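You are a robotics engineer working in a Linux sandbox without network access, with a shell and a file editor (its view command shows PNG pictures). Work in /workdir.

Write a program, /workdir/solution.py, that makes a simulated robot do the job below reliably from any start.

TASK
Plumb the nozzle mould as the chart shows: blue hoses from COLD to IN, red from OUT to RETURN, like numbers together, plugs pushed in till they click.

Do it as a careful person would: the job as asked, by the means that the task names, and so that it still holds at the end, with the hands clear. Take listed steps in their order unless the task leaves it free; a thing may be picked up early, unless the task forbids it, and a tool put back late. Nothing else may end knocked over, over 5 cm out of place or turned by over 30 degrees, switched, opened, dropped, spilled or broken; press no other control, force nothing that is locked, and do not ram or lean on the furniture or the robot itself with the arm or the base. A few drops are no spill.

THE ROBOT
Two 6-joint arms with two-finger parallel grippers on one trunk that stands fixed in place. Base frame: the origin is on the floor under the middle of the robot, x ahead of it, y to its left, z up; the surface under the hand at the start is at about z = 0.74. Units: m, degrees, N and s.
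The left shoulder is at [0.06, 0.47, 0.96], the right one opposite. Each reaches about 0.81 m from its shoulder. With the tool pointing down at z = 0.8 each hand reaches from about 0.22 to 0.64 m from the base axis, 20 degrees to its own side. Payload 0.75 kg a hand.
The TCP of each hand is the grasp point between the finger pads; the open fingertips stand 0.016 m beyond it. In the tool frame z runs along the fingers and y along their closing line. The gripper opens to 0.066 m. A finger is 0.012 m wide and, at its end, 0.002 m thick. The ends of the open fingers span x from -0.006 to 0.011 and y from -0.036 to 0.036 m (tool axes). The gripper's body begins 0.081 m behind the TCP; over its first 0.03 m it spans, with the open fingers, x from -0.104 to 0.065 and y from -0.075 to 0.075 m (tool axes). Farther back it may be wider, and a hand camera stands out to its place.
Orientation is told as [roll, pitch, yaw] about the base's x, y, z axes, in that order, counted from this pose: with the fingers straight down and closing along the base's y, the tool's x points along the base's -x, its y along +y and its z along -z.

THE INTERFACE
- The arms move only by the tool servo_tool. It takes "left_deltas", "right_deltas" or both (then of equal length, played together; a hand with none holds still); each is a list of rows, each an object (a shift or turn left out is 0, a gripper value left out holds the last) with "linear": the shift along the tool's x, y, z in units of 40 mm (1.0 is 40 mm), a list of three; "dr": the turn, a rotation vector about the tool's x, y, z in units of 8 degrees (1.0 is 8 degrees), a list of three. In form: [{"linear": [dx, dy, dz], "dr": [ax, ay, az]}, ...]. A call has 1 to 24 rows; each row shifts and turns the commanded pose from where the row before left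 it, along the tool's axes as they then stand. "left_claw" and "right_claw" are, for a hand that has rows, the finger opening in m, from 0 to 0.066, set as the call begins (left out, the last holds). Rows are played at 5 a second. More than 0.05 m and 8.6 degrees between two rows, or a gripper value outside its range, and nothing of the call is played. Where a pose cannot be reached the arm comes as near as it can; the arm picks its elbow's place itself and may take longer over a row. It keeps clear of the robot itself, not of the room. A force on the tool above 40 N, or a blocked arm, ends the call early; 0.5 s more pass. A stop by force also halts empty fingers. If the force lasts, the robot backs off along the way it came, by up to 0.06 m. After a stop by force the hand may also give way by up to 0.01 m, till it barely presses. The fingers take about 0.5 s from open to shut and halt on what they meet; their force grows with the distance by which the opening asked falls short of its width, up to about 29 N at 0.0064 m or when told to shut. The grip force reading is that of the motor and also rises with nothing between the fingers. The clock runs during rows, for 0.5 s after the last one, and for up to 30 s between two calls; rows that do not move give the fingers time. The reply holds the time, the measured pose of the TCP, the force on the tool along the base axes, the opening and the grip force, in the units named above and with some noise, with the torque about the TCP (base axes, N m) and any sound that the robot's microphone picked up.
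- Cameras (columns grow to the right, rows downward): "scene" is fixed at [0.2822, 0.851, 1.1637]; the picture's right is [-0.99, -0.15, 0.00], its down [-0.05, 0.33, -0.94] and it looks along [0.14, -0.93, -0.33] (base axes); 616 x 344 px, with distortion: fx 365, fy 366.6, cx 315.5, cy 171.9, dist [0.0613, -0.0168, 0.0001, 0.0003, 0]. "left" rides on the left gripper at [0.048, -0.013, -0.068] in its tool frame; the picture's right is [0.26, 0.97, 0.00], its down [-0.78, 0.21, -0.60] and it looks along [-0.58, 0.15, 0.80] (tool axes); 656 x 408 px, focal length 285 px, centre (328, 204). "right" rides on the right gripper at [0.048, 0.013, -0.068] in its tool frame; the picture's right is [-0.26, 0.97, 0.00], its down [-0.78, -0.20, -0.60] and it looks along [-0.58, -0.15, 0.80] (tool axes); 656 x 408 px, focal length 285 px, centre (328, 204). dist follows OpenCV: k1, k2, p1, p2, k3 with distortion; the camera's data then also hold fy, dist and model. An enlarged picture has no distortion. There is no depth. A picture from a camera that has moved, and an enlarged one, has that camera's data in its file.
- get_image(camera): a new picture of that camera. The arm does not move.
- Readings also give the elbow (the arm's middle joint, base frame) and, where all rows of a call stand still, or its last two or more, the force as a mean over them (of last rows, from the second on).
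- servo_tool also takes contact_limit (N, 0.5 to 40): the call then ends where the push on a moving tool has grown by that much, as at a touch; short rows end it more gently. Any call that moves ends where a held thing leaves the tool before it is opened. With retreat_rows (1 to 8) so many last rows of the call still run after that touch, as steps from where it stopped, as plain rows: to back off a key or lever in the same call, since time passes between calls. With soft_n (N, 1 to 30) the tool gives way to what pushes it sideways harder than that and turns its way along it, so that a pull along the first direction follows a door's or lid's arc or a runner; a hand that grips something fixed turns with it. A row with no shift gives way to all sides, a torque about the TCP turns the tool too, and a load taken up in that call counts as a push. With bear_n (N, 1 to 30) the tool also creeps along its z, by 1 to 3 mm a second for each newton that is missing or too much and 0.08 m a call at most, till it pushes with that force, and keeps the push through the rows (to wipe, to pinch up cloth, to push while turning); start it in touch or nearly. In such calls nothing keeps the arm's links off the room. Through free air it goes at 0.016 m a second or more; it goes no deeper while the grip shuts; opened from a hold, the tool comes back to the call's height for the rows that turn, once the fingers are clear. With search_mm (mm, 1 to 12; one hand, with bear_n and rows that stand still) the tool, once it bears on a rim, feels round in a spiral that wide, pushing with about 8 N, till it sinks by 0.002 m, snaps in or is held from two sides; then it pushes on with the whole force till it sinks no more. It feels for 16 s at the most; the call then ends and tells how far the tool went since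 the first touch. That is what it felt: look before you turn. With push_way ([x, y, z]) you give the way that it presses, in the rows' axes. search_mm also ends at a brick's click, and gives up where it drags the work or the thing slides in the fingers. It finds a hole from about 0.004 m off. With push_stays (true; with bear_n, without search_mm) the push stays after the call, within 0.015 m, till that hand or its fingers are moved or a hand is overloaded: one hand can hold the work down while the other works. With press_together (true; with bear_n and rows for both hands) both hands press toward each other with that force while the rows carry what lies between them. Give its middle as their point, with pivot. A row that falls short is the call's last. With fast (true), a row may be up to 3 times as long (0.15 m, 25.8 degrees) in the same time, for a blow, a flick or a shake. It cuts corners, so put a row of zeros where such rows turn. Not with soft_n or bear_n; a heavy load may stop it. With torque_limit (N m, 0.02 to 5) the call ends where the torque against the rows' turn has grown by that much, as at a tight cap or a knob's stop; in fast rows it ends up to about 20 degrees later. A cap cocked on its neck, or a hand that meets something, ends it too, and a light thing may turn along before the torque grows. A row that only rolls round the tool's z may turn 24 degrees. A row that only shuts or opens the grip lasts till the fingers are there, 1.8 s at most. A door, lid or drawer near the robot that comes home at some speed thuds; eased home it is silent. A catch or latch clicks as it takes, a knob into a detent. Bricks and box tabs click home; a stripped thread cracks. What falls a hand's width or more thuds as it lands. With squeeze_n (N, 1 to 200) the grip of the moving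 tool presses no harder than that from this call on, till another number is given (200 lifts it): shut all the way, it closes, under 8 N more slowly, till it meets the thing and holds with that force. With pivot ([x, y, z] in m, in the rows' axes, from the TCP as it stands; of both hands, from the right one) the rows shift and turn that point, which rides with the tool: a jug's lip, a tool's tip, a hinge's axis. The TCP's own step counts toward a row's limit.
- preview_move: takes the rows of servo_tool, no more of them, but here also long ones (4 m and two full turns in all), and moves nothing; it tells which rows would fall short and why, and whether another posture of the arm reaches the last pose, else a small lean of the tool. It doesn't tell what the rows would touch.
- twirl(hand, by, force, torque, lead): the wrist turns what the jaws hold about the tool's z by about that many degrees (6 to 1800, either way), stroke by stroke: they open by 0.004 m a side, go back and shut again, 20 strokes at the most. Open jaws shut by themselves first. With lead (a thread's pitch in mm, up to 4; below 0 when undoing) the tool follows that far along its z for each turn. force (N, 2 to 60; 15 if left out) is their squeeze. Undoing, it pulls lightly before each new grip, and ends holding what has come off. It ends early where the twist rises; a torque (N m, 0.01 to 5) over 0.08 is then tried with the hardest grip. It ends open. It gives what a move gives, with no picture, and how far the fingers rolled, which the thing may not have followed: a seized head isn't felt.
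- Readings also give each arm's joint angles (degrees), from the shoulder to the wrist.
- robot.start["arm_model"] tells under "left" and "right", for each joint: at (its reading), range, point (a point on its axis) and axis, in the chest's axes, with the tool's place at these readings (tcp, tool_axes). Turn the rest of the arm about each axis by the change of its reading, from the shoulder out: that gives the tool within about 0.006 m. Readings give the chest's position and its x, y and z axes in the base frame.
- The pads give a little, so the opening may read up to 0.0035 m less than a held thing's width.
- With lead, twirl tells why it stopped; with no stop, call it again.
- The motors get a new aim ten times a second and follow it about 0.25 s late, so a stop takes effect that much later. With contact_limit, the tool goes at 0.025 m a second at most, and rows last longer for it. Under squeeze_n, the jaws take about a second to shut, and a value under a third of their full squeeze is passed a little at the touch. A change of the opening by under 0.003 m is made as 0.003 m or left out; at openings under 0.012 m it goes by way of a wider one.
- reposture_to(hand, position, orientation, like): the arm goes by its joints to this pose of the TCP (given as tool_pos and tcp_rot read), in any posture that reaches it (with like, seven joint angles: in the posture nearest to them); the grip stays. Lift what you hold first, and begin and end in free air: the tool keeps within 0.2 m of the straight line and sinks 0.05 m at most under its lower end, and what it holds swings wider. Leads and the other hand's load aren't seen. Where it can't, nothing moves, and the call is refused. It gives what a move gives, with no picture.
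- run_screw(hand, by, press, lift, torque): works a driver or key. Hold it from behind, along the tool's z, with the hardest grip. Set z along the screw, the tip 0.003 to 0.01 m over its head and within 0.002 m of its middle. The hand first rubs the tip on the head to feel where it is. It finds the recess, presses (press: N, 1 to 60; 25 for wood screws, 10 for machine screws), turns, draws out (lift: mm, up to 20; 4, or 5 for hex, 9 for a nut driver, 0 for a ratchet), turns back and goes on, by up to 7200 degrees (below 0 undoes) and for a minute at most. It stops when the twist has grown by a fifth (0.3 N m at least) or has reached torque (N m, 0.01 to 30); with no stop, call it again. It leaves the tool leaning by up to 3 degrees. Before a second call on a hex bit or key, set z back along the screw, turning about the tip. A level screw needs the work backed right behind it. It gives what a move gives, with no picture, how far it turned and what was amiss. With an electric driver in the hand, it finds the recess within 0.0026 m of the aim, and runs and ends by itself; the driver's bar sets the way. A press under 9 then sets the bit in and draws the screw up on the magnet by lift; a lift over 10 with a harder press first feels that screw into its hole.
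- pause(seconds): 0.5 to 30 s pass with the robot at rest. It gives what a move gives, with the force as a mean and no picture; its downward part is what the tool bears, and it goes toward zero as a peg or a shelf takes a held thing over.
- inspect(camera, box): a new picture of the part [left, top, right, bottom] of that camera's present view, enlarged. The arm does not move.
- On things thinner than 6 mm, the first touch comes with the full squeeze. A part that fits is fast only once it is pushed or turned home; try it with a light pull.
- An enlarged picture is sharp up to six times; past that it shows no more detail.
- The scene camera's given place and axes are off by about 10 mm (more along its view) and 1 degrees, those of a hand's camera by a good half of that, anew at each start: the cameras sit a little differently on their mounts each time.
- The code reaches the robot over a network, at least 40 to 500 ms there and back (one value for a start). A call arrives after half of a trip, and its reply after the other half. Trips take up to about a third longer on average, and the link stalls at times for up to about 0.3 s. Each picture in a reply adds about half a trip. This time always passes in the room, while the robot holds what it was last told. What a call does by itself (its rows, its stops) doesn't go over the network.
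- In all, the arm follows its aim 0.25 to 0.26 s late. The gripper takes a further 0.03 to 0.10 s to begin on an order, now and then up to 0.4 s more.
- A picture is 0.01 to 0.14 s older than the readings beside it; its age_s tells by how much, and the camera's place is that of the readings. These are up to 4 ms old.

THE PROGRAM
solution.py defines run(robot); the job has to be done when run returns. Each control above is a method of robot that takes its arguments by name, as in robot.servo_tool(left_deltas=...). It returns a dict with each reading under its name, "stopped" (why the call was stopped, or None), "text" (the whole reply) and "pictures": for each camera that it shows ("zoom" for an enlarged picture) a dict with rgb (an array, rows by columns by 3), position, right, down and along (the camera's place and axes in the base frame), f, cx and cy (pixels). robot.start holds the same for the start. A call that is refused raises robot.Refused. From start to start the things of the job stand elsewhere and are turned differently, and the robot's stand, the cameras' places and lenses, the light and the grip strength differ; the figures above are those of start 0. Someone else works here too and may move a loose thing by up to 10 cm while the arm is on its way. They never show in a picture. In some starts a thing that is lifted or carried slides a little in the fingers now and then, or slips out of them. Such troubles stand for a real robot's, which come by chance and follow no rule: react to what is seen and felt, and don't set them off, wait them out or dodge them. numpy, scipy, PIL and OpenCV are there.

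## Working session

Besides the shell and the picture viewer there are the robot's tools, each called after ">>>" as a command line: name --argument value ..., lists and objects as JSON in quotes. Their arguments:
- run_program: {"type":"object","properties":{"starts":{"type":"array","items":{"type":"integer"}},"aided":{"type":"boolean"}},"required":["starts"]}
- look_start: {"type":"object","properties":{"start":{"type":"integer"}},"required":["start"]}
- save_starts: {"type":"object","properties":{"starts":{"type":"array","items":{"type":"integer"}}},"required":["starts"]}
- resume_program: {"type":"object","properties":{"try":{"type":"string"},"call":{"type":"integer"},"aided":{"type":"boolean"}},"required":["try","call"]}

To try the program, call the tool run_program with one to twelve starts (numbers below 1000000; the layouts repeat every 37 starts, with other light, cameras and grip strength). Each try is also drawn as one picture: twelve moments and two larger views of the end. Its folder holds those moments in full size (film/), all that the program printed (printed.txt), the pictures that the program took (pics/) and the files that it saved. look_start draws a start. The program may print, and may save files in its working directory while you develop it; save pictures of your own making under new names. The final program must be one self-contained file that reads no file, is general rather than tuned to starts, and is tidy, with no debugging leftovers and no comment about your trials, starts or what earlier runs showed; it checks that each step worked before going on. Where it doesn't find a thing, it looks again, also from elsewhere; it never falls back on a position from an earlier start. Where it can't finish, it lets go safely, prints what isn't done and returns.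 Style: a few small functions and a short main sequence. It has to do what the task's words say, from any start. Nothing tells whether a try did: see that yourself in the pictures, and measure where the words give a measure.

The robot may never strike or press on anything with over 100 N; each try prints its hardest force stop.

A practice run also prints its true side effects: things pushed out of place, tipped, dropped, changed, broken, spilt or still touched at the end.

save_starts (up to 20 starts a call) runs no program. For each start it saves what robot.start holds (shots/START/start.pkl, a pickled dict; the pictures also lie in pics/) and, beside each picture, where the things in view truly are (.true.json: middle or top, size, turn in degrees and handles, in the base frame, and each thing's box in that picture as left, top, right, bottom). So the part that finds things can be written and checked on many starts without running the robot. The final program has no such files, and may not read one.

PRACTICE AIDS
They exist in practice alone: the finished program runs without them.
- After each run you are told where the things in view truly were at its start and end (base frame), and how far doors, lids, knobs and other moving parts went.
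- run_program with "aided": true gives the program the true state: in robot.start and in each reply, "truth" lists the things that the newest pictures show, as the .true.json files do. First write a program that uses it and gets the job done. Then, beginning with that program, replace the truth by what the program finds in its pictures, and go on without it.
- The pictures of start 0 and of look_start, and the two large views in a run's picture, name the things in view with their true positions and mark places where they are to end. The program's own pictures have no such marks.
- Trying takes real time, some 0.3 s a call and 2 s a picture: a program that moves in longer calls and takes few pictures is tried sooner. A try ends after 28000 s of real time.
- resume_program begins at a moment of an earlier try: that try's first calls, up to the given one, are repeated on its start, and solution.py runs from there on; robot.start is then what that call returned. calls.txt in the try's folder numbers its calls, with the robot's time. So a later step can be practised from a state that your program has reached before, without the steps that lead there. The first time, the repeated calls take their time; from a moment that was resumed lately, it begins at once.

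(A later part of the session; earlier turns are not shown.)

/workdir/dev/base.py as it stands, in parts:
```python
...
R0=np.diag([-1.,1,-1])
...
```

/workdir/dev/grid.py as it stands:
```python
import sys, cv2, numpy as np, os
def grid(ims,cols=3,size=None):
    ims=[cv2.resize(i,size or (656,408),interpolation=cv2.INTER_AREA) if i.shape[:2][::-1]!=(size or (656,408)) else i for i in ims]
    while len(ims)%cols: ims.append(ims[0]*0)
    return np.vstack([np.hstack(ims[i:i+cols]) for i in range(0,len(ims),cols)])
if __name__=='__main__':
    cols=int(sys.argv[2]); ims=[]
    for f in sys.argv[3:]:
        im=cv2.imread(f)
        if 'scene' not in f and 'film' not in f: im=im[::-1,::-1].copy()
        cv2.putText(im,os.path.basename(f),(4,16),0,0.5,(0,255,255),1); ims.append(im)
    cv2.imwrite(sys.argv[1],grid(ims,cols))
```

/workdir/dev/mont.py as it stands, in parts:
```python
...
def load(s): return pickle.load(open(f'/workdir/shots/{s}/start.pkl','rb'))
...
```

>>> run_program --starts '[1]'

```text
start 1: the program ran to its end; ended at 53 s after 38 calls; force stops 0; side effects: none; picture: runs/012_start1/film.png
truly, at the start (base frame, m): blue hose middle [0.276, 0.149, 0.745]; blue hose plug middle [0.297, 0.336, 0.748], turned -35.0 degrees; blue hose plug middle [0.383, -0.004, 0.748], turned -117.0 degrees; blue hose middle [0.37, 0.165, 0.745]; blue hose plug middle [0.436, 0.34, 0.748], turned -49.0 degrees; blue hose plug middle [0.436, -0.011, 0.748], turned -131.0 degrees; blue hose middle [0.426, 0.12, 0.745]; blue hose plug middle [0.482, 0.299, 0.748], turned -46.0 degrees; blue hose plug middle [0.501, -0.052, 0.748], turned -128.0 degrees; red hose middle [0.265, -0.264, 0.745]; red hose plug middle [0.343, -0.094,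 0.748], turned -53.0 degrees; red hose plug middle [0.317, -0.444, 0.748], turned -135.0 degrees; red hose middle [0.449, -0.38, 0.751]; red hose plug middle [0.504, -0.201, 0.748], turned -46.0 degrees; red hose plug middle [0.523, -0.551, 0.748], turned -128.0 degrees; red hose middle [0.395, -0.308, 0.745]
truly, at the end (base frame, m): blue hose middle [0.276, 0.149, 0.745]; blue hose plug middle [0.297, 0.336, 0.748], turned -35.0 degrees; blue hose plug middle [0.383, -0.004, 0.748], turned -117.0 degrees; blue hose middle [0.37, 0.165, 0.745]; blue hose plug middle [0.436, 0.34, 0.748], turned -49.0 degrees; blue hose plug middle [0.436, -0.011, 0.748], turned -131.0 degrees; blue hose middle [0.426, 0.12, 0.745]; blue hose plug middle [0.482, 0.299, 0.748], turned -46.0 degrees; blue hose plug middle [0.501, -0.052, 0.748], turned -128.0 degrees; red hose middle [0.265, -0.264, 0.745]; red hose plug middle [0.343, -0.094, 0.748], turned -53.0 degrees; red hose plug middle [0.317, -0.444, 0.748], turned -135.0 degrees; red hose middle [0.449, -0.38, 0.751]; red hose plug middle [0.504, -0.201, 0.748], turned -46.0 degrees; red hose plug middle [0.523, -0.551, 0.748], turned -128.0 degrees; red hose middle [0.395, -0.308, 0.745]
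0.7 -0.2 -0.5] [-8.1, 5.6, 0.4]
24 [-2.4 -1.2  1.3] [-0.6  0.1 -0.1] [ 0.1 -0.5  0.5  0.7 -0.3 -0.4] [-7.9, 4.4, -0.5]
27 [-1.7 -1.1  1.9] [-0.6  0.1 -0.1] [ 0.  -0.5  0.3  0.8 -0.2 -0.5] [-8.0, 5.7, 0.7]
30 [-2.8 -1.3  1.1] [-0.6  0.2 -0.1] [ 0.1 -0.5  0.5  0.8 -0.2 -0.4] [-7.9, 5.6, 0.4]
33 [-2.3 -1.2  1.4] [-0.6  0.1 -0.1] [ 0.1 -0.5  0.5  0.7 -0.3 -0.4] [-8.1, 5.0, 0.8]
36 [-2.6 -1.7  1.8] [-0.6  0.1 -0.1] [ 0.1 -0.5  0.4  0.7 -0.2 -0.3] [-9.6, 5.1, 0.8]
39 [-3.  -1.3  1.5] [-0.6  0.1 -0.2] [ 0.1 -0.6  0.6  0.7 -0.3 -0.4] [-8.2, 4.8, 0.8]
42 [-1.7 -1.2  1.6] [-0.6  0.1 -0.1] [ 0.  -0.4  0.3  0.7 -0.2 -0.5] [-8.5, 4.4, 0.3]
15 [-1.7 -1.6  2.2] [-0.6 -0.  -0.2] [ 0.1 -0.5  0.3  0.7 -0.2 -0.5] [-8.2, 5.0, 0.1]
25 [-2.3 -1.2  2.5] [-0.6  0.1 -0.1] [ 0.1 -0.6  0.4  0.8 -0.1 -0.5] [-7.8, 5.6, -0.5]
35 [-2.4 -1.6  2.5] [-0.7  0.1 -0.1] [ 0.1 -0.6  0.4  0.9 -0.2 -0.5] [-8.2, 5.1, -0.1]
45 [-1.6 -1.7  1.9] [-0.6  0.1 -0.1] [ 0.1 -0.4  0.2  0.7 -0.1 -0.4] [-8.7, 5.1, 0.7]
10 [-0.7  0.1  3. ] [-0.1 -0.2  0. ] [ 0.1 -0.4  0.2 -0.2  0.1  0.2] [-6.7, 10.9, 1.2]
15 [-0.6 -0.5  3.1] [-0.2 -0.3 -0. ] [ 0.1 -0.4  0.2 -0.3 -0.   0.3] [-7.9, 11.8, 0.8]
18 [-0.8 -0.1  1.9] [-0.1 -0.2  0. ] [ 0.1 -0.3  0.3 -0.3 -0.1  0.3] [-7.9, 10.4, 1.9]
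21 [-1.1 -0.4  2.6] [-0.2 -0.2 -0. ] [ 0.1 -0.4  0.3 -0.2 -0.1  0.3] [-7.7, 11.2, 0.2]
24 [-0.5 -0.9  2.8] [-0.1 -0.2  0. ] [ 0.1 -0.2 -0.1 -0.1  0.2  0.1] [-8.1, 11.6, 0.8]
27 [-0.8 -0.3  2.8] [-0.1 -0.2 -0.1] [ 0.1 -0.4  0.2 -0.1 -0.   0.1] [-7.8, 11.8, 0.3]
30 [-0.9 -1.1  2.5] [-0.1 -0.2 -0.1] [ 0.2 -0.2  0.  -0.1  0.1  0.1] [-7.4, 11.7, 0.4]
33 [-0.6 -0.4  3.3] [-0.2 -0.2 -0. ] [ 0.1 -0.4  0.2 -0.1 -0.   0.1] [-8.2, 12.1, 1.7]
36 [-0.5 -0.2  2.2] [-0.1 -0.2 -0.1] [ 0.1 -0.3  0.2 -0.2 -0.1  0.1] [-8.5, 12.3, 1.6]
39 [-0.5  0.3  3.1] [-0.2 -0.2 -0. ] [ 0.  -0.5  0.4 -0.2 -0.2  0.2] [-9.3, 11.9, 0.8]
42 [-1.   0.3  2.6] [-0.2 -0.2 -0. ] [ 0.1 -0.5  0.6 -0.3 -0.3  0.3] [-10.1, 11.9, 0.5]
15 [-1.1 -0.4  1.5] [-0.1 -0.2 -0.1] [ 0.1 -0.3  0.3 -0.3 -0.1  0.3] [-7.3, 11.0, -0.6]
25 [-0.4  0.   2. ] [-0.1 -0.2  0. ] [ 0.1 -0.3  0.2 -0.2 -0.1  0.3] [-7.6, 11.5, 1.1]
35 [-1.4 -0.3  2.1] [-0.1 -0.2 -0.1] [ 0.1 -0.4  0.4 -0.3 -0.1  0.3] [-8.2, 12.3, 1.0]
45 [-0.4 -0.1  1.7] [-0.2 -0.2 -0. ] [ 0.  -0.3  0.3 -0.2 -0.3  0.3] [-9.5, 11.6, 1.7]
go left [0.495 0.    0.87 ] err [-0.1 -0.4  1.7] [-0.4  0.2 -0.2] None 51.6 [-9.2, 11.5, 0.5] 0.0 25.6 {}
go left [0.495 0.    0.87 ] err [ 0.1 -0.4  1.8] [-0.4  0.2 -0.2] None 52.7 [-8.1, 11.4, 0.0] 0.0 25.6 {}
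```

```bash
cd /workdir; mkdir -p src; cat > src/a_arm.py <<'EOF'
"""Plumbs the nozzle mould: blue hoses from COLD n to IN n, red ones from OUT n to RETURN n."""
import itertools

import cv2
import numpy as np
from scipy.ndimage import map_coordinates
from scipy.optimize import least_squares
from scipy.spatial.transform import Rotation

UP = np.array([0.0, 0.0, 1.0])
FINGERS_DOWN = np.diag([-1.0, 1.0, -1.0])
JOINTS = [0, 1, 3, 4, 5, 6]                 # the third of the seven readings is no joint
STIFFNESS = np.array([75.0, 265.0, 260.0, 65.0, 175.0, 30.0])       # N m / rad
OPEN = 0.066


def unit(v):
    return v / np.linalg.norm(v, axis=-1, keepdims=True)


def turn(w):
    return cv2.Rodrigues(np.asarray(w, float))[0]


def rotvec(R):
    return Rotation.from_matrix(R).as_rotvec()


def heading(yaw, rise=0.0):
    return np.array([np.cos(yaw) * np.cos(rise), np.sin(yaw) * np.cos(rise), np.sin(rise)])


def attitude(axis, pitch, roll=0.0):
    """Tool axes for holding a rod along axis, leaning back by pitch and sideways by roll."""
    side = unit(np.cross(UP, axis))
    level = np.column_stack([axis, side, np.cross(axis, side)])
    return level @ Rotation.from_euler("XY", [roll, -pitch], degrees=True).as_matrix() @ FINGERS_DOWN


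class Arm:
    """One arm, addressed by its true pose: the readings plus the errors that calibrate() finds."""

    def __init__(self, robot, hand):
        self.robot, self.hand, self.reply = robot, hand, robot.start
        model = robot.start["arm_model"][hand]
        chest, origin = np.array(robot.start["chest axes"]).T, np.array(robot.start["chest position"])
        self.limits = np.radians(np.array(model["range"])[JOINTS])
        self.points = np.array(model["point"])[JOINTS] @ chest.T + origin
        self.axes = unit(np.array(model["axis"])[JOINTS] @ chest.T)
        self.tcp = chest @ model["tcp"] + origin
        self.tool = Rotation.from_matrix(chest @ np.array(model["tool_axes"]).T).as_matrix()
        self.tcp, self.tool, self.points, self.axes = self.chain(-np.radians(np.array(model["at"])[JOINTS]))
        self.errors = np.zeros(12)          # joint offsets, camera shift, camera turn
        self.command = self.joints()
        self.sounds = []

    def chain(self, q):
        """TCP, tool axes, and a point and the axis of each joint at the angles q."""
        R, t, points, axes = np.eye(3), np.zeros(3), [], []
        for point, axis, angle in zip(self.points, self.axes, q):
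            points.append(R @ point + t)
            axes.append(R @ axis)
            R = R @ turn(axis * angle)
            t = points[-1] - R @ point
        return R @ self.tcp + t, R @ self.tool, np.array(points), np.array(axes)

    def jacobian(self, q):
        p, _, points, axes = self.chain(q)
        return np.vstack([np.cross(axes, p - points).T, axes.T])

    def solve(self, p, R, flip=1):
        """Joint angles for a pose, elbow up, wrist bent to the side flip; None out of reach."""
        shoulder, elbow, wrist = self.points[[1, 2, 4]]
        goal = p + R @ self.tool.T @ (wrist - self.tcp) - shoulder
        upper, fore = elbow - shoulder, wrist - elbow
        a, b = np.linalg.norm(upper), np.linalg.norm(fore)
        bend = (goal @ goal - a * a - b * b) / (2 * a * b)
        if abs(bend) > 0.995:
            return None

        def angle(axis, u, v):
            return np.arctan2(axis @ np.cross(u, v), u @ v - (u @ axis) * (v @ axis))

        q1 = angle(self.axes[0], np.cross(self.axes[1], UP), goal)
        q3 = np.arccos(bend) - angle(self.axes[2], upper, fore)
        swing, fold = turn(self.axes[0] * q1), turn(self.axes[2] * q3)
        q2 = angle(self.axes[1], upper + fold @ fore, swing.T @ goal)
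        rest = (swing @ turn(self.axes[1] * q2) @ fold).T @ R @ self.tool.T
        frame = np.column_stack([self.axes[3], self.axes[4], np.cross(self.axes[3], self.axes[4])])
        m = frame.T @ rest @ frame
        q = np.array([q1, q2, q3, np.arctan2(flip * m[1, 0], -flip * m[2, 0]),
                      flip * np.arccos(np.clip(m[0, 0], -1, 1)), np.arctan2(flip * m[0, 1], flip * m[0, 2])])
        return self.polish(q, p, R)

    def polish(self, q, p, R):
        for _ in range(2):
            at, axes = self.chain(q)[:2]
            J = self.jacobian(q)
            q = q + np.linalg.solve(J.T @ J + 1e-5 * np.eye(6), J.T @ np.r_[p - at, rotvec(R @ axes.T)])
        return q

    def joints(self):
        """The motors' angles, sharpened by the finer reading of the tool's pose."""
        q = np.radians(np.array(self.reply[self.hand + "_joint angles"])[JOINTS])
        R = Rotation.from_euler("xyz", self.reply[self.hand + "_tcp_rot"], degrees=True).as_matrix()
        return self.polish(q, np.array(self.reply[self.hand + "_tool_pos"]), R @ FINGERS_DOWN)

    def pose(self):
        return self.chain(self.joints() + self.errors[:6])[:2]

    def width(self):
        return self.reply[self.hand + "_grip_width"]

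    def play(self, path, claw=None, **options):
        """Commands a row for each set of motor angles in path; False if the call was stopped."""
        if claw is not None:
            options[self.hand + "_claw"] = claw
        poses = [self.chain(q)[:2] for q in [self.command, *path]]
        rows = [{"linear": (R.T @ (p1 - p) / 0.04).tolist(), "dr": (np.degrees(rotvec(R.T @ R1)) / 8).tolist()}
                for (p, R), (p1, R1) in zip(poses, poses[1:])]
        for i in range(0, len(rows), 24):
            self.reply = self.robot.servo_tool(**{self.hand + "_deltas": rows[i:i + 24]}, **options)
            self.sounds.append(str(self.reply.get("heard", "")))
            if self.reply["stopped"]:
                self.command = self.joints()
                return False
        self.command = path[-1]
        return True

    def line(self, q0, q1, step):
        """Angles that take the TCP straight from q0 to q1 while the wrist's joints turn evenly."""
        (p0, R0), (p1, R1) = self.chain(q0)[:2], self.chain(q1)[:2]
        n = int(max(np.linalg.norm(p1 - p0) / step, np.abs(q1 - q0).max() / 0.12,
                    np.linalg.norm(rotvec(R0.T @ R1)) / 0.1)) + 1
        path = []
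        for share in np.arange(1, n + 1) / n:
            q = q0 + share * (q1 - q0)
            for _ in range(3):
                J = self.jacobian(q)[:3, :3]
                miss = p0 + share * (p1 - p0) - self.chain(q)[0]
                q[:3] += np.linalg.solve(J.T @ J + 1e-4 * np.eye(3), J.T @ miss)
            path.append(q)
        return path

    def go(self, *poses, step=0.035, **options):
        """Moves through true poses (position, tool axes); False if it did not get there."""
        path = [self.command]
        for p, R in poses:
            q = self.solve(p, R)
            if q is None:
                return False
            path += self.line(path[-1], q - self.errors[:6], step)
        return self.play(path[1:], **options)

    def grip(self, opening):
        return self.play([self.command] * 3, claw=opening)

    def sync(self):
        """Makes the robot's commanded pose the one that is kept here."""
        p, R = self.chain(self.joints())[:2]
        self.reply = self.robot.reposture_to(
            hand=self.hand, position=p.tolist(), like=self.reply[self.hand + "_joint angles"],
            orientation=Rotation.from_matrix(R @ FINGERS_DOWN).as_euler("xyz", degrees=True).tolist())
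        self.command = self.polish(self.joints(), p, R)
EOF
cat > dev/t_arm.py <<'EOF'
import sys,pickle,types,time
exec(open('src/a_arm.py').read())
np.set_printoptions(precision=3,suppress=True,linewidth=200)
for s in (0,5):
  st=pickle.load(open(f'shots/{s}/start.pkl','rb')); rb=types.SimpleNamespace(start=st)
  for h in('left','right'):
    a=Arm(rb,h); print(a.points,a.axes,a.tcp); 
    q=a.joints(); print(np.degrees(q),st[h+'_joint angles'])
    rng=np.random.default_rng(0); t=time.time()
    for i in range(4):
        q=np.radians([30,20,100,0,50,30])+rng.normal(size=6)*0.4
        if i==3: q[4]=-0.5
        print(np.degrees(q),np.degrees(a.solve(*a.chain(q)[:2],flip=np.sign(q[4]))-q))
    print(time.time()-t)
EOF
python3 dev/t_arm.py | head -36
```

```text
[[0.06  0.47  0.912]
 [0.06  0.47  0.96 ]
 [0.12  0.47  1.26 ]
 [0.12  0.47  1.46 ]
 [0.12  0.47  1.56 ]
 [0.12  0.47  1.665]] [[ 0.  0. -1.]
 [ 0.  1.  0.]
 [ 0.  1.  0.]
 [-0.  0. -1.]
 [ 0.  1. -0.]
 [-0. -0. -1.]] [0.12 0.47 1.76]
[60.103 12.648 71.072  0.119 97.152 59.868] [60.1, 12.6, 0.0, 71.1, 0.1, 97.2, 59.9]
[ 32.882  16.972 114.677   2.404  37.723  38.287] [-0. -0.  0.  0. -0. -0.]
[ 59.885  41.705  83.872 -29.001  35.716  30.947] [ 0. -0.  0. -0. -0.  0.]
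[-23.286  14.986  71.446 -16.782  37.527  22.751] [ 0. -0.  0. -0. -0.  0.]
[ 39.434  43.893  97.054  31.317 -28.648  38.056] [-0. -0.  0. -0. -0.  0.]
0.0057756900787353516
[[ 0.06  -0.47   0.912]
 [ 0.06  -0.47   0.96 ]
 [ 0.12  -0.47   1.26 ]
 [ 0.12  -0.47   1.46 ]
 [ 0.12  -0.47   1.56 ]
 [ 0.12  -0.47   1.665]] [[ 0.  0.  1.]
 [-0.  1.  0.]
 [-0.  1.  0.]
 [-0.  0.  1.]
 [-0.  1. -0.]
 [ 0.  0.  1.]] [ 0.12 -0.47  1.76]
[60.006 10.738 72.28  -0.015 97.894 59.757] [60.0, 10.7, 0.0, 72.3, -0.1, 97.8, 59.7]
[ 32.882  16.972 114.677   2.404  37.723  38.287] [-0. -0.  0.  0. -0. -0.]
[ 59.885  41.705  83.872 -29.001  35.716  30.947] [-0. -0.  0. -0. -0.  0.]
[-23.286  14.986  71.446 -16.782  37.527  22.751] [-0. -0.  0. -0. -0.  0.]
[ 39.434  43.893  97.054  31.317 -28.648  38.056] [-0. -0.  0. -0. -0.  0.]
0.005501270294189453
[[0.06  0.47  0.912]
 [0.06  0.47  0.96 ]
```

```bash
cd /workdir; ls; ls dev src runs; cat src/a_arm.py
```

```text
dev
pics
runs
shots
solution.py
src
start0
view
dev:
U.pkl
X.pkl
ba1.py
ba2.py
ba3.py
base.py
exp1.py
exp2.py
exp3.py
exp4.py
exp5.py
grid.py
kin.py
layouts.py
mont.py
showlog.py
st0.py
t_arm.py
vis.py

runs:
002_start1
004_start0
005_start0
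006_start0
007_start0
008_start0
009_start0
010_start0
011_start0
012_start1

src:
a_arm.py
"""Plumbs the nozzle mould: blue hoses from COLD n to IN n, red ones from OUT n to RETURN n."""
import itertools

import cv2
import numpy as np
from scipy.ndimage import map_coordinates
from scipy.optimize import least_squares
from scipy.spatial.transform import Rotation

UP = np.array([0.0, 0.0, 1.0])
FINGERS_DOWN = np.diag([-1.0, 1.0, -1.0])
JOINTS = [0, 1, 3, 4, 5, 6]                 # the third of the seven readings is no joint
STIFFNESS = np.array([75.0, 265.0, 260.0, 65.0, 175.0, 30.0])       # N m / rad
OPEN = 0.066


def unit(v):
    return v / np.linalg.norm(v, axis=-1, keepdims=True)


def turn(w):
    return cv2.Rodrigues(np.asarray(w, float))[0]


def rotvec(R):
    return Rotation.from_matrix(R).as_rotvec()


def heading(yaw, rise=0.0):
    return np.array([np.cos(yaw) * np.cos(rise), np.sin(yaw) * np.cos(rise), np.sin(rise)])


def attitude(axis, pitch, roll=0.0):
    """Tool axes for holding a rod along axis, leaning back by pitch and sideways by roll."""
    side = unit(np.cross(UP, axis))
    level = np.column_stack([axis, side, np.cross(axis, side)])
    return level @ Rotation.from_euler("XY", [roll, -pitch], degrees=True).as_matrix() @ FINGERS_DOWN


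class Arm:
    """One arm, addressed by its true pose: the readings plus the errors that calibrate() finds."""

    def __init__(self, robot, hand):
        self.robot, self.hand, self.reply = robot, hand, robot.start
        model = robot.start["arm_model"][hand]
        chest, origin = np.array(robot.start["chest axes"]).T, np.array(robot.start["chest position"])
        self.limits = np.radians(np.array(model["range"])[JOINTS])
        self.points = np.array(model["point"])[JOINTS] @ chest.T + origin
        self.axes = unit(np.array(model["axis"])[JOINTS] @ chest.T)
        self.tcp = chest @ model["tcp"] + origin
        self.tool = Rotation.from_matrix(chest @ np.array(model["tool_axes"]).T).as_matrix()
        self.tcp, self.tool, self.points, self.axes = self.chain(-np.radians(np.array(model["at"])[JOINTS]))
        self.errors = np.zeros(12)          # joint offsets, camera shift, camera turn
        self.command = self.joints()
        self.sounds = []

    def chain(self, q):
        """TCP, tool axes, and a point and the axis of each joint at the angles q."""
        R, t, points, axes = np.eye(3), np.zeros(3), [], []
        for point, axis, angle in zip(self.points, self.axes, q):
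            points.append(R @ point + t)
            axes.append(R @ axis)
            R = R @ turn(axis * angle)
            t = points[-1] - R @ point
        return R @ self.tcp + t, R @ self.tool, np.array(points), np.array(axes)

    def jacobian(self, q):
        p, _, points, axes = self.chain(q)
        return np.vstack([np.cross(axes, p - points).T, axes.T])

    def solve(self, p, R, flip=1):
        """Joint angles for a pose, elbow up, wrist bent to the side flip; None out of reach."""
        shoulder, elbow, wrist = self.points[[1, 2, 4]]
        goal = p + R @ self.tool.T @ (wrist - self.tcp) - shoulder
        upper, fore = elbow - shoulder, wrist - elbow
        a, b = np.linalg.norm(upper), np.linalg.norm(fore)
        bend = (goal @ goal - a * a - b * b) / (2 * a * b)
        if abs(bend) > 0.995:
            return None

        def angle(axis, u, v):
            return np.arctan2(axis @ np.cross(u, v), u @ v - (u @ axis) * (v @ axis))

        q1 = angle(self.axes[0], np.cross(self.axes[1], UP), goal)
        q3 = np.arccos(bend) - angle(self.axes[2], upper, fore)
        swing, fold = turn(self.axes[0] * q1), turn(self.axes[2] * q3)
        q2 = angle(self.axes[1], upper + fold @ fore, swing.T @ goal)
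        rest = (swing @ turn(self.axes[1] * q2) @ fold).T @ R @ self.tool.T
        frame = np.column_stack([self.axes[3], self.axes[4], np.cross(self.axes[3], self.axes[4])])
        m = frame.T @ rest @ frame
        q = np.array([q1, q2, q3, np.arctan2(flip * m[1, 0], -flip * m[2, 0]),
                      flip * np.arccos(np.clip(m[0, 0], -1, 1)), np.arctan2(flip * m[0, 1], flip * m[0, 2])])
        return self.polish(q, p, R)

    def polish(self, q, p, R):
        for _ in range(2):
            at, axes = self.chain(q)[:2]
            J = self.jacobian(q)
            q = q + np.linalg.solve(J.T @ J + 1e-5 * np.eye(6), J.T @ np.r_[p - at, rotvec(R @ axes.T)])
        return q

    def joints(self):
        """The motors' angles, sharpened by the finer reading of the tool's pose."""
        q = np.radians(np.array(self.reply[self.hand + "_joint angles"])[JOINTS])
        R = Rotation.from_euler("xyz", self.reply[self.hand + "_tcp_rot"], degrees=True).as_matrix()
        return self.polish(q, np.array(self.reply[self.hand + "_tool_pos"]), R @ FINGERS_DOWN)

    def pose(self):
        return self.chain(self.joints() + self.errors[:6])[:2]

    def width(self):
        return self.reply[self.hand + "_grip_width"]

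    def play(self, path, claw=None, **options):
        """Commands a row for each set of motor angles in path; False if the call was stopped."""
        if claw is not None:
            options[self.hand + "_claw"] = claw
        poses = [self.chain(q)[:2] for q in [self.command, *path]]
        rows = [{"linear": (R.T @ (p1 - p) / 0.04).tolist(), "dr": (np.degrees(rotvec(R.T @ R1)) / 8).tolist()}
                for (p, R), (p1, R1) in zip(poses, poses[1:])]
        for i in range(0, len(rows), 24):
            self.reply = self.robot.servo_tool(**{self.hand + "_deltas": rows[i:i + 24]}, **options)
            self.sounds.append(str(self.reply.get("heard", "")))
            if self.reply["stopped"]:
                self.command = self.joints()
                return False
        self.command = path[-1]
        return True

    def line(self, q0, q1, step):
        """Angles that take the TCP straight from q0 to q1 while the wrist's joints turn evenly."""
        (p0, R0), (p1, R1) = self.chain(q0)[:2], self.chain(q1)[:2]
        n = int(max(np.linalg.norm(p1 - p0) / step, np.abs(q1 - q0).max() / 0.12,
                    np.linalg.norm(rotvec(R0.T @ R1)) / 0.1)) + 1
        path = []
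        for share in np.arange(1, n + 1) / n:
            q = q0 + share * (q1 - q0)
            for _ in range(3):
                J = self.jacobian(q)[:3, :3]
                miss = p0 + share * (p1 - p0) - self.chain(q)[0]
                q[:3] += np.linalg.solve(J.T @ J + 1e-4 * np.eye(3), J.T @ miss)
            path.append(q)
        return path

    def go(self, *poses, step=0.035, **options):
        """Moves through true poses (position, tool axes); False if it did not get there."""
        path = [self.command]
        for p, R in poses:
            q = self.solve(p, R)
            if q is None:
                return False
            path += self.line(path[-1], q - self.errors[:6], step)
        return self.play(path[1:], **options)

    def grip(self, opening):
        return self.play([self.command] * 3, claw=opening)

    def sync(self):
        """Makes the robot's commanded pose the one that is kept here."""
        p, R = self.chain(self.joints())[:2]
        self.reply = self.robot.reposture_to(
            hand=self.hand, position=p.tolist(), like=self.reply[self.hand + "_joint angles"],
            orientation=Rotation.from_matrix(R @ FINGERS_DOWN).as_euler("xyz", degrees=True).tolist())
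        self.command = self.polish(self.joints(), p, R)
```

```bash
cd /workdir; cat dev/vis.py; cat dev/base.py; cat dev/ba3.py; cat dev/showlog.py; cat dev/mont.py
```

```text
import numpy as np, cv2
from scipy.ndimage import map_coordinates
from scipy.optimize import least_squares
from scipy.spatial.transform import Rotation as Rot
def unit(v): return v/np.linalg.norm(v,axis=-1,keepdims=True)
class View:
    def __init__(s,pic):
        s.o=np.array(pic['position'],float); s.R=Rot.from_matrix(np.array([pic['right'],pic['down'],pic['along']]).T).as_matrix()
        s.f=pic['f']; s.c=np.array([pic['cx'],pic['cy']])-0.5
        s.rgb=pic['rgb']
        r,g,b=cv2.split(cv2.GaussianBlur(pic['rgb'].astype(np.float32),(0,0),0.8))
        s.map={'blue':(b-r)/(b+r+20),'red':(r-g)/(r+g+20),'brass':(g-b)/(g+b+20)}
    def px(s,P):
        X=(np.asarray(P)-s.o)@s.R
        return X[...,:2]/np.maximum(X[...,2:],1e-3)*s.f+s.c
    def ray(s,uv):
        uv=np.asarray(uv,float)
        return unit(np.concatenate([(uv-s.c)/s.f,np.ones(uv.shape[:-1]+(1,))],-1)@s.R.T)
    def at(s,name,uv):
        return map_coordinates(s.map[name],[uv[...,1],uv[...,0]],order=1,cval=np.nan)
def edges(v,name,uv,n,reach,mind=0.15):
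    t=np.arange(-reach-2,reach+2.01,0.5)
    pr=v.at(name,uv[:,None]+t[None,:,None]*n[:,None])
    g=np.nan_to_num(pr[:,:-6]-pr[:,6:]); t=t[3:-3]
    k=np.clip(np.argmax(g*(1-0.3*np.abs(t)/reach),1),1,len(t)-2); i=np.arange(len(k))
    a,b,c=g[i,k-1],g[i,k],g[i,k+1]
    d=t[k]+0.5*np.clip(0.5*(a-c)/np.minimum(a-2*b+c,-1e-6),-1,1)
    return uv+d[:,None]*n,(b>mind)&(pr[i,k]>0.25)
def cyl(o,c,a,s0,s1,r,ends=(1,1),sides=None):
    w=o-c; e1=w-(w@a)*a; d=np.linalg.norm(e1); e1/=d; e2=np.cross(a,e1); f0=np.arccos(min(r/d,1))
    P=[];N=[]
    for sg in(1,-1):
        rad=np.cos(f0)*e1+sg*np.sin(f0)*e2
        for s in np.linspace(*(sides or (s0,s1)),10)[1:-1]: P.append(c+s*a+r*rad); N.append((rad,a))
    for s,sg,use in((s0,-1,ends[0]),(s1,1,ends[1])):
        if not use: continue
        facing=(w@a-s)*sg>0
        for f in (np.linspace(f0,2*np.pi-f0,14) if facing else np.linspace(-f0,f0,14))[1:-1]:
            rad=np.cos(f)*e1+np.sin(f)*e2
            P.append(c+s*a+r*rad); N.append((rad+sg*a,np.cross(a,rad)))
    N=np.array(N)
    return np.array(P),N[:,0],N[:,1]
def normals(v,P,out,tan):
    uv=v.px(P); t=unit(v.px(P+1e-4*tan)-uv); n=t[:,::-1]*[1,-1]
    n*=np.sign((n*(v.px(P+1e-4*out)-uv)).sum(1))[:,None]
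    return uv,n
def sockets(v):
    m=((v.map['brass']>0.27)&(v.map['red']<0.35)).astype(np.uint8)
    cs,hi=cv2.findContours(m,cv2.RETR_CCOMP,cv2.CHAIN_APPROX_NONE); out=[]
    for c,h in zip(cs,hi[0] if cs else []):
        if h[3]<0 and h[2]>=0 and cv2.contourArea(c)>40:
            M=cv2.moments(c); k=h[2]; ks=[]
            while k>=0: ks.append(k); k=hi[0][k][0]
            k=max(ks,key=lambda k:cv2.contourArea(cs[k])); Mi=cv2.moments(cs[k])
            if Mi['m00']<0.1*M['m00']: continue
            a=np.array([M['m10'],M['m01']])/M['m00']; b=np.array([Mi['m10'],Mi['m01']])/Mi['m00']
            if np.linalg.norm(a-b)<0.04*np.sqrt(M['m00'])+0.3: out.append((a,M['m00']))
    return out
import numpy as np, time, pickle
from scipy.spatial.transform import Rotation as Rot
np.set_printoptions(precision=4,suppress=True,linewidth=200)
R0=np.diag([-1.,1,-1])
def pose(r,h): return np.array(r[h+'_tool_pos'],float), Rot.from_euler('xyz',r[h+'_tcp_rot'],degrees=True).as_matrix()@R0
def ori(yaw,pitch,roll=0): return Rot.from_euler('ZXY',[yaw,roll,-pitch],degrees=True).as_matrix()@R0
def rows(p,R,p1,R1,step=0.04,turn=7.5):
    w=Rot.from_matrix(R.T@R1).as_rotvec()
    n=int(max(1,np.ceil(np.linalg.norm(p1-p)/step),np.ceil(np.degrees(np.linalg.norm(w))/turn)))
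    out=[]
    for i in range(n):
        Ri=R@Rot.from_rotvec(w*i/n).as_matrix()
        out.append({'linear':(Ri.T@(p1-p)/n/0.04).tolist(),'dr':(np.degrees(w)/n/8).tolist()})
    return out
class B:
    def __init__(s,robot):
        s.robot=robot; s.cmd={h:pose(robot.start,h) for h in ('left','right')}; s.log=[]; s.r=robot.start
    def go(s,h,p,R,step=0.04,quiet=False,**k):
        p=np.array(p,float)
        rr=rows(*s.cmd[h],p,R,step)
        for i in range(0,len(rr),24): r=s.robot.servo_tool(**{h+'_deltas':rr[i:i+24]},**k)
        s.cmd[h]=(p,R); s.r=r
        q,Q=pose(r,h)
        extra={k:v for k,v in r.items() if not k.startswith(('left_','right_','chest','text','pictures','truth','time_s','stopped','left j','right j'))}
        if not quiet: print('go',h,p,'err',np.round((q-p)*1000,1),np.round(np.degrees(Rot.from_matrix(Q@R.T).as_rotvec()),1),r['stopped'],r['time_s'],r[h+'_ft_force'],r[h+'_grip_width'],r[h+'_gripper_force'],extra)
        return r
    def snap(s,h,box=None,tag=''):
        r=s.robot.get_image(camera=h) if box is None else s.robot.inspect(camera=h,box=box)
        pic=list(r['pictures'].values())[0]
        s.log.append(dict(hand=h,pic=pic,read={k:v for k,v in s.r.items() if k not in('pictures','text')},truth=r.get('truth'),cmd=s.cmd[h] if h!='scene' else None,tag=tag,box=box))
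        return pic
    def save(s): pickle.dump(s.log,open('log.pkl','wb'))
import pickle,sys,numpy as np,json,copy
sys.path.insert(0,'dev')
from vis import *; from kin import *; from base import pose
from grid import grid
np.set_printoptions(precision=2,suppress=True,linewidth=200)
st=pickle.load(open(f'shots/0/start.pkl','rb'))
L=pickle.load(open(f'runs/005_start0/log.pkl','rb')); X=pickle.load(open('dev/X.pkl','rb'))
pl={}
for l in L:
    for t in (l['truth'] if isinstance(l['truth'],list) else l['truth']['things']):
        if 'plug' in t['name']:
            a=np.radians(t['yaw']+90); pl[tuple(t['centre'])]=(t['name'].split()[0],np.array(t['centre']),a)
pl=list(pl.values())
K={h:Kin(st,h) for h in('left','right')}
V=[View(l['pic']) for l in L]
grp=np.cumsum([l['box'] is None for l in L])-1; G=grp.max()+1
Q=[np.radians(np.array(l['read'][l['hand']+'_joint angles'])[J]) for l in L]
F=[K[l['hand']].fk(q,True) for l,q in zip(L,Q)]
def unpack(x):
    return dict(left=x[:12],right=x[12:24],dim=x[24:32],blk=x[32:44].reshape(3,4),pl=x[44:44+3*len(pl)].reshape(-1,3),im=x[44+3*len(pl):].reshape(-1,6))
def corr(i,u):
    l=L[i];h=l['hand'];v=copy.copy(V[i]);x=u[h]; e=u['im'][grp[i]]
    p,R,Jc=F[i]; d=Jc@x[:6]+e; p1=p+d[:3]; R1=rotm(d[3:])@R
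    v.o=p1+R1@(R.T@(v.o-p)+x[6:9]); v.R=R1@rotm(x[9:12])@R.T@v.R
    return v
def socks(u):
    out=[]
    for b,n in zip(u['blk'],(3,6,3)):
        t=np.array([-np.sin(b[3]),np.cos(b[3]),0])
        for k in range(n): out.append((b[:3]+t*(k-(n-1)/2)*-u['dim'][6 if n==3 else 7],t))
    return out
def plug(u,k):
    c=pl[k][1]+np.r_[u['pl'][k,:2],0]; a=pl[k][2]+u['pl'][k,2]
    return c,np.array([np.cos(a),np.sin(a),0])

x=np.r_[X['left'],X['right'],[.008,-.019,.006,.0037,.019,.0095,.04,.04],[.545,.254,.79,0,.535,-.055,.79,0,.532,-.378,.79,0],np.zeros(3*len(pl)+6*G)]
S=[sockets(v) for v in V]
from scipy.sparse import lil_matrix
def hexpts(c,t,r):
    P=[];O=[];T=[]; z=np.array([0,0,1.])
    cs=[np.sin(a)*t+np.cos(a)*z for a in np.radians(np.arange(7)*60)]
    for a,b in zip(cs,cs[1:]):
        for w in(.3,.5,.7): P.append(a*(1-w)+b*w); O.append(a+b); T.append(b-a)
    return c+r*np.array(P),np.array(O),np.array(T)
x0=x.copy()
for it,(thr,reach,sig) in enumerate([(25,0,.3),(12,0,.3),(5,0,.5),(0,3,1),(0,2,1),(0,2,1)]):
    u=unpack(x); obs=[]
    for i,l in enumerate(L):
        v=corr(i,u); z=v.f/285; o=[]
        for k,(c,t) in enumerate(socks(u)):
            if not S[i]: break
            d=np.linalg.norm(np.array([s[0] for s in S[i]])-v.px(c),axis=1)
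            if not reach:
                if d.min()<thr*z: o.append(('c',k,S[i][d.argmin()][0],None,None))
            elif d.min()<6*z:
                uv,n=normals(v,*hexpts(c,t,u['dim'][5])); e,ok=edges(v,'brass',uv,n,reach*z+1)
                o.append(('h',k,e,n,ok))
        for k in range(len(pl)):
            c,a=plug(u,k); D=u['dim']; w=v.px(c)
            if not(0<w[0]<656 and 0<w[1]<408) or (c-v.o)@v.R[:,2]<0.03: continue
            for nm,args,ch in(('b',(D[1],D[2],D[0],(0,1)),pl[k][0]),('n',(D[2],D[4],D[3],(0,1),(D[4]-.004,D[4])),'brass')):
                uv,n=normals(v,*cyl(v.o,c,a,*args)); e,ok=edges(v,ch,uv,n,(reach or 4)*z+1)
                if ok.mean()>0.6: o.append((nm,k,e,n,ok))
            P,O,T=cyl(v.o,c,a,D[1],D[2],D[0],(1,0)); uv,n=normals(v,P,O,T); e,ok=edges(v,pl[k][0],uv,n,(reach or 4)*z+1); ok[:16]=0; ok[19:25]=0
            if ok.sum()>3: o.append(('r',k,e,n,ok))
        obs.append(o)
    def resi(i,u,sk):
        v=corr(i,u); D=u['dim']; out=[np.zeros(0)]; z=(v.f/285)**0.5
        for nm,k,e,n,ok in obs[i]:
            if nm=='c': out.append((v.px(sk[k][0])-e)*3/z); continue
            if nm=='h': P=hexpts(*sk[k],D[5])[0]
            else: P=cyl(v.o,*plug(u,k),*{'b':(D[1],D[2],D[0],(0,1)),'r':(D[1],D[2],D[0],(1,0)),'n':(D[2],D[4],D[3],(0,1),(D[4]-.004,D[4]))}[nm])[0]
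            out.append(((v.px(P)-e)*n).sum(1)[ok]/z)
        return np.concatenate(out)
    sg=np.r_[([.03]*6+[.006]*3+[.012]*3)*2,[.003]*8,[.02,.02,.02,.1]*3,[.0003,.0003,.005]*len(pl),np.array([.001]*3+[.006]*3).tolist()*G]; sg[-6*G:]*=sig
    mu=x0.copy(); mu[:24]=0
    def res(x):
        u=unpack(x); sk=socks(u); return np.concatenate([resi(i,u,sk) for i in range(len(L))])
    own=np.concatenate([np.full(len(resi(i,u,socks(u))),grp[i]) for i in range(len(L))])
    for _ in range(2):
        r=res(x); n0=len(x)-6*G; Jm=np.zeros((len(r),len(x)))
        for j in range(n0):
            y=x.copy(); y[j]+=1e-6; Jm[:,j]=(res(y)-r)/1e-6
        for j in range(6):
            y=x.copy(); y[n0+j::6]+=1e-6; Jm[np.arange(len(r)),n0+j+6*own]=(res(y)-r)/1e-6
        w=1/(1+(r/(0.7 if it>2 else 5))**2)/0.7**2
        H=Jm.T@(Jm*w[:,None])+np.diag(1/sg**2); x=x-np.linalg.solve(H,Jm.T@(w*r)+(x-mu)/sg**2)
    u=unpack(x); print(it,len(r),np.median(abs(res(x))),u['dim']*1000,u['blk']*1000,sep=' ')
for h in K: print(h,np.degrees(u[h][:6]),u[h][6:9]*1000,np.degrees(u[h][9:]))
for g in range(G): 
    i=list(grp).index(g); d=F[i][2]@u[L[i]['hand']][:6]+u['im'][g]; print(g,u['im'][g,:3]*1000,np.degrees(u['im'][g,3:]),' total',d[:3]*1000,np.degrees(d[3:]))
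pickle.dump(u,open('dev/U.pkl','wb'))
import pickle,sys,cv2,numpy as np,glob
sys.path.insert(0,'/workdir/dev')
from grid import grid
run=sorted(glob.glob('/workdir/runs/'+sys.argv[1]+'*'))[-1]
L=pickle.load(open(run+'/log.pkl','rb'))
I=[int(a) for a in sys.argv[2:]] or range(len(L)); ims=[]
for i in I:
    im=L[i]['pic']['rgb'][...,::-1]
    if L[i]['hand']!='scene': im=im[::-1,::-1]
    im=im.copy(); cv2.putText(im,f"{i} {L[i]['tag']}",(4,16),0,0.6,(0,255,255),1); ims.append(im)
cv2.imwrite('/workdir/view/a.png',grid(ims,4 if len(ims)>9 else 3,(492,306) if len(ims)>9 else None))
import pickle, numpy as np, cv2, sys
def load(s): return pickle.load(open(f'/workdir/shots/{s}/start.pkl','rb'))
if __name__=='__main__':
    ss=[int(a) for a in sys.argv[2:]]
    rows=[]
    for s in ss:
        d=load(s); p=d['pictures']
        sc=cv2.resize(p['scene']['rgb'],(656,408))
        l=p['left']['rgb'][::-1,::-1]; r=p['right']['rgb'][::-1,::-1]
        row=np.hstack([l,r,sc]).copy()
        cv2.putText(row,str(s),(5,25),0,0.9,(255,255,0),2)
        rows.append(row)
    cv2.imwrite(sys.argv[1],np.vstack(rows)[...,::-1])
```

View /workdir/start0/pics/000_scene.png

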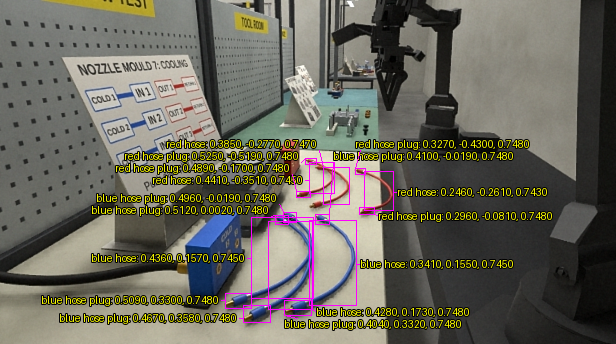

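```bash
cd /workdir; python3 dev/mont.py view/m.png 0 1 2; python3 dev/showlog.py 005; cat dev/exp5.py; cat dev/exp2.py | head -60; cat dev/layouts.py
```

```text
def things(r):
    t=r.get('truth'); return t if isinstance(t,list) else t['things']
def run(robot):
    b=B(robot); h='left'; K=Kin(ST0,h)
    def q_now(): 
        return K.ik(*pose(b.r,h),np.radians(np.array(b.r[h+'_joint angles'])[J]))[0]
    def show():
        b.snap('scene'); print([(t['centre'],t.get('yaw'),t.get('tilt')) for t in things(b.log[-1]) if t['name']=='blue hose plug' and t['centre'][2]>0.76])
    p0,R=pose(b.r,h); X=np.array([1.,0,0]); q0=q_now(); KP=np.array([75,265,260,65,175,30.])
    Jc=K.fk(q0,True)[2]
    for F in (10,15,20,24,28,32,35,38,41,44,47,50):
        qc=q0+Jc.T@np.r_[F*X,np.cross(R[:,2]*0.0105,F*X)]/KP
        r=b.go(h,*K.fk(qc),quiet=True); p,Q=pose(r,h); q=q_now()
        print(F,np.round((p-p0)*1000,1),np.round(np.degrees(Rot.from_matrix(Q@R.T).as_rotvec()),1),r['left_ft_force'],'dq',np.round(np.degrees(qc-q),1),'JF',np.round(K.fk(q,True)[2][:3].T@-np.array(r['left_ft_force']),1),r['stopped'],{k:v for k,v in r.items() if not k.startswith(('left','right','chest','text','pictures','truth','time_s','stopped'))})
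        show()
        if r['stopped']: break
    b.snap('scene',[180,230,260,290]); b.snap(h,[228,100,428,260]); b.save()
OFF={'left':np.radians([0.59,0.04,0.38,-0.49,-1.61,2.28])}
def things(r):
    t=r.get('truth'); return t if isinstance(t,list) else t['things']
def run(robot):
    print([k for k in robot.start if 'left' not in k and 'right' not in k])
    b=B(robot); h='left'; K=Kin(ST0,h)
    def q_now(): 
        return K.ik(*pose(b.r,h),np.radians(np.array(b.r[h+'_joint angles'])[J]))[0]
    def show():
        b.snap('scene'); print([(t['centre'],t.get('yaw'),t.get('tilt')) for t in things(b.log[-1]) if t['name']=='blue hose plug' and t['centre'][2]>0.76])
    # resync
    p0,R=pose(b.r,h)
    r=robot.reposture_to(hand=h,position=b.r['left_tool_pos'],orientation=b.r['left_tcp_rot']); b.r=r; print(r['stopped'],pose(r,h)[0]-p0)
    X=np.array([1.,0,0]); c=p0.copy(); C=R.copy()
    for i in range(16):
        p,Q=pose(b.r,h); e=p0-p; e[0]=0
        c=c+0.004*X+0.7*e; C=rotm(0.8*Rot.from_matrix(R@Q.T).as_rotvec())@C
        r=b.go(h,c,C,quiet=True); p,Q=pose(r,h)
        q=q_now(); qc=K.ik(c,C,q)[0]
        print(i,np.round((p-p0)*1000,1),np.round(np.degrees(Rot.from_matrix(Q@R.T).as_rotvec()),1),r['left_ft_force'],r['left_torque'],'dq',np.round(np.degrees(qc-q),1),'JF',np.round(K.fk(q,True)[2][:3].T@-np.array(r['left_ft_force']),1),r['stopped'],{k:v for k,v in r.items() if not k.startswith(('left','right','chest','text','pictures','truth','time_s','stopped'))})
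        if i>4: show()
        if 'click' in r['text']: print(r['text'][-300:]); break
        if r['stopped']: break
    b.snap(h,[228,100,428,260])
    b.save()
import json, numpy as np, cv2, pickle
tiles=[]
for s in range(37):
    things={}
    for c in ['scene','left','right']:
        for t in json.load(open(f'shots/{s}/pics/000_{c}.true.json'))['things']:
            things[(t['name'],tuple(t['centre']))]=t
    im=np.full((200,400,3),255,np.uint8)
    P=lambda p:(int(200-p[1]*330),int(200-(p[0]-0.15)*330))
    n=0
    for (nm,_),t in things.items():
        col=(255,0,0) if 'blue' in nm else (0,0,255)
        if 'plug' in nm:
            n+=1
            a=np.radians(t['yaw']+90); c=np.array(t['centre'][:2]); d=np.array([np.cos(a),np.sin(a)])*0.019
            cv2.line(im,P(c-d),P(c+d),col,4)
        elif 'hose' in nm:
            a,b,m=[np.array(x[:2]) for x in (t['corners'][0],t['corners'][1],t['centre'])]
            cv2.polylines(im,[np.array([P(a),P(m),P(b)])],False,col,1)
        else: print(s,t)
    cv2.putText(im,f'{s} n={n}',(2,15),0,0.5,(0,0,0),1)
    cv2.rectangle(im,(0,0),(399,199),(0,0,0))
    tiles.append(im)
    pl=np.array([t['centre'] for (nm,_),t in things.items() if 'plug' in nm])
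    print(s,len(pl),pl.min(0),pl.max(0))
while len(tiles)%5: tiles.append(tiles[0]*0)
cv2.imwrite('view/lay.png',np.vstack([np.hstack(tiles[i:i+5]) for i in range(0,len(tiles),5)]))
ims=[]
for s in range(37):
    d=pickle.load(open(f'shots/{s}/start.pkl','rb'))
    im=cv2.resize(d['pictures']['scene']['rgb'],(400,224)).copy(); cv2.putText(im,str(s),(5,20),0,0.7,(255,255,0),2); ims.append(im)
while len(ims)%5: ims.append(ims[0]*0)
cv2.imwrite('view/scenes.png',np.vstack([np.hstack(ims[i:i+5]) for i in range(0,len(ims),5)])[...,::-1])
```

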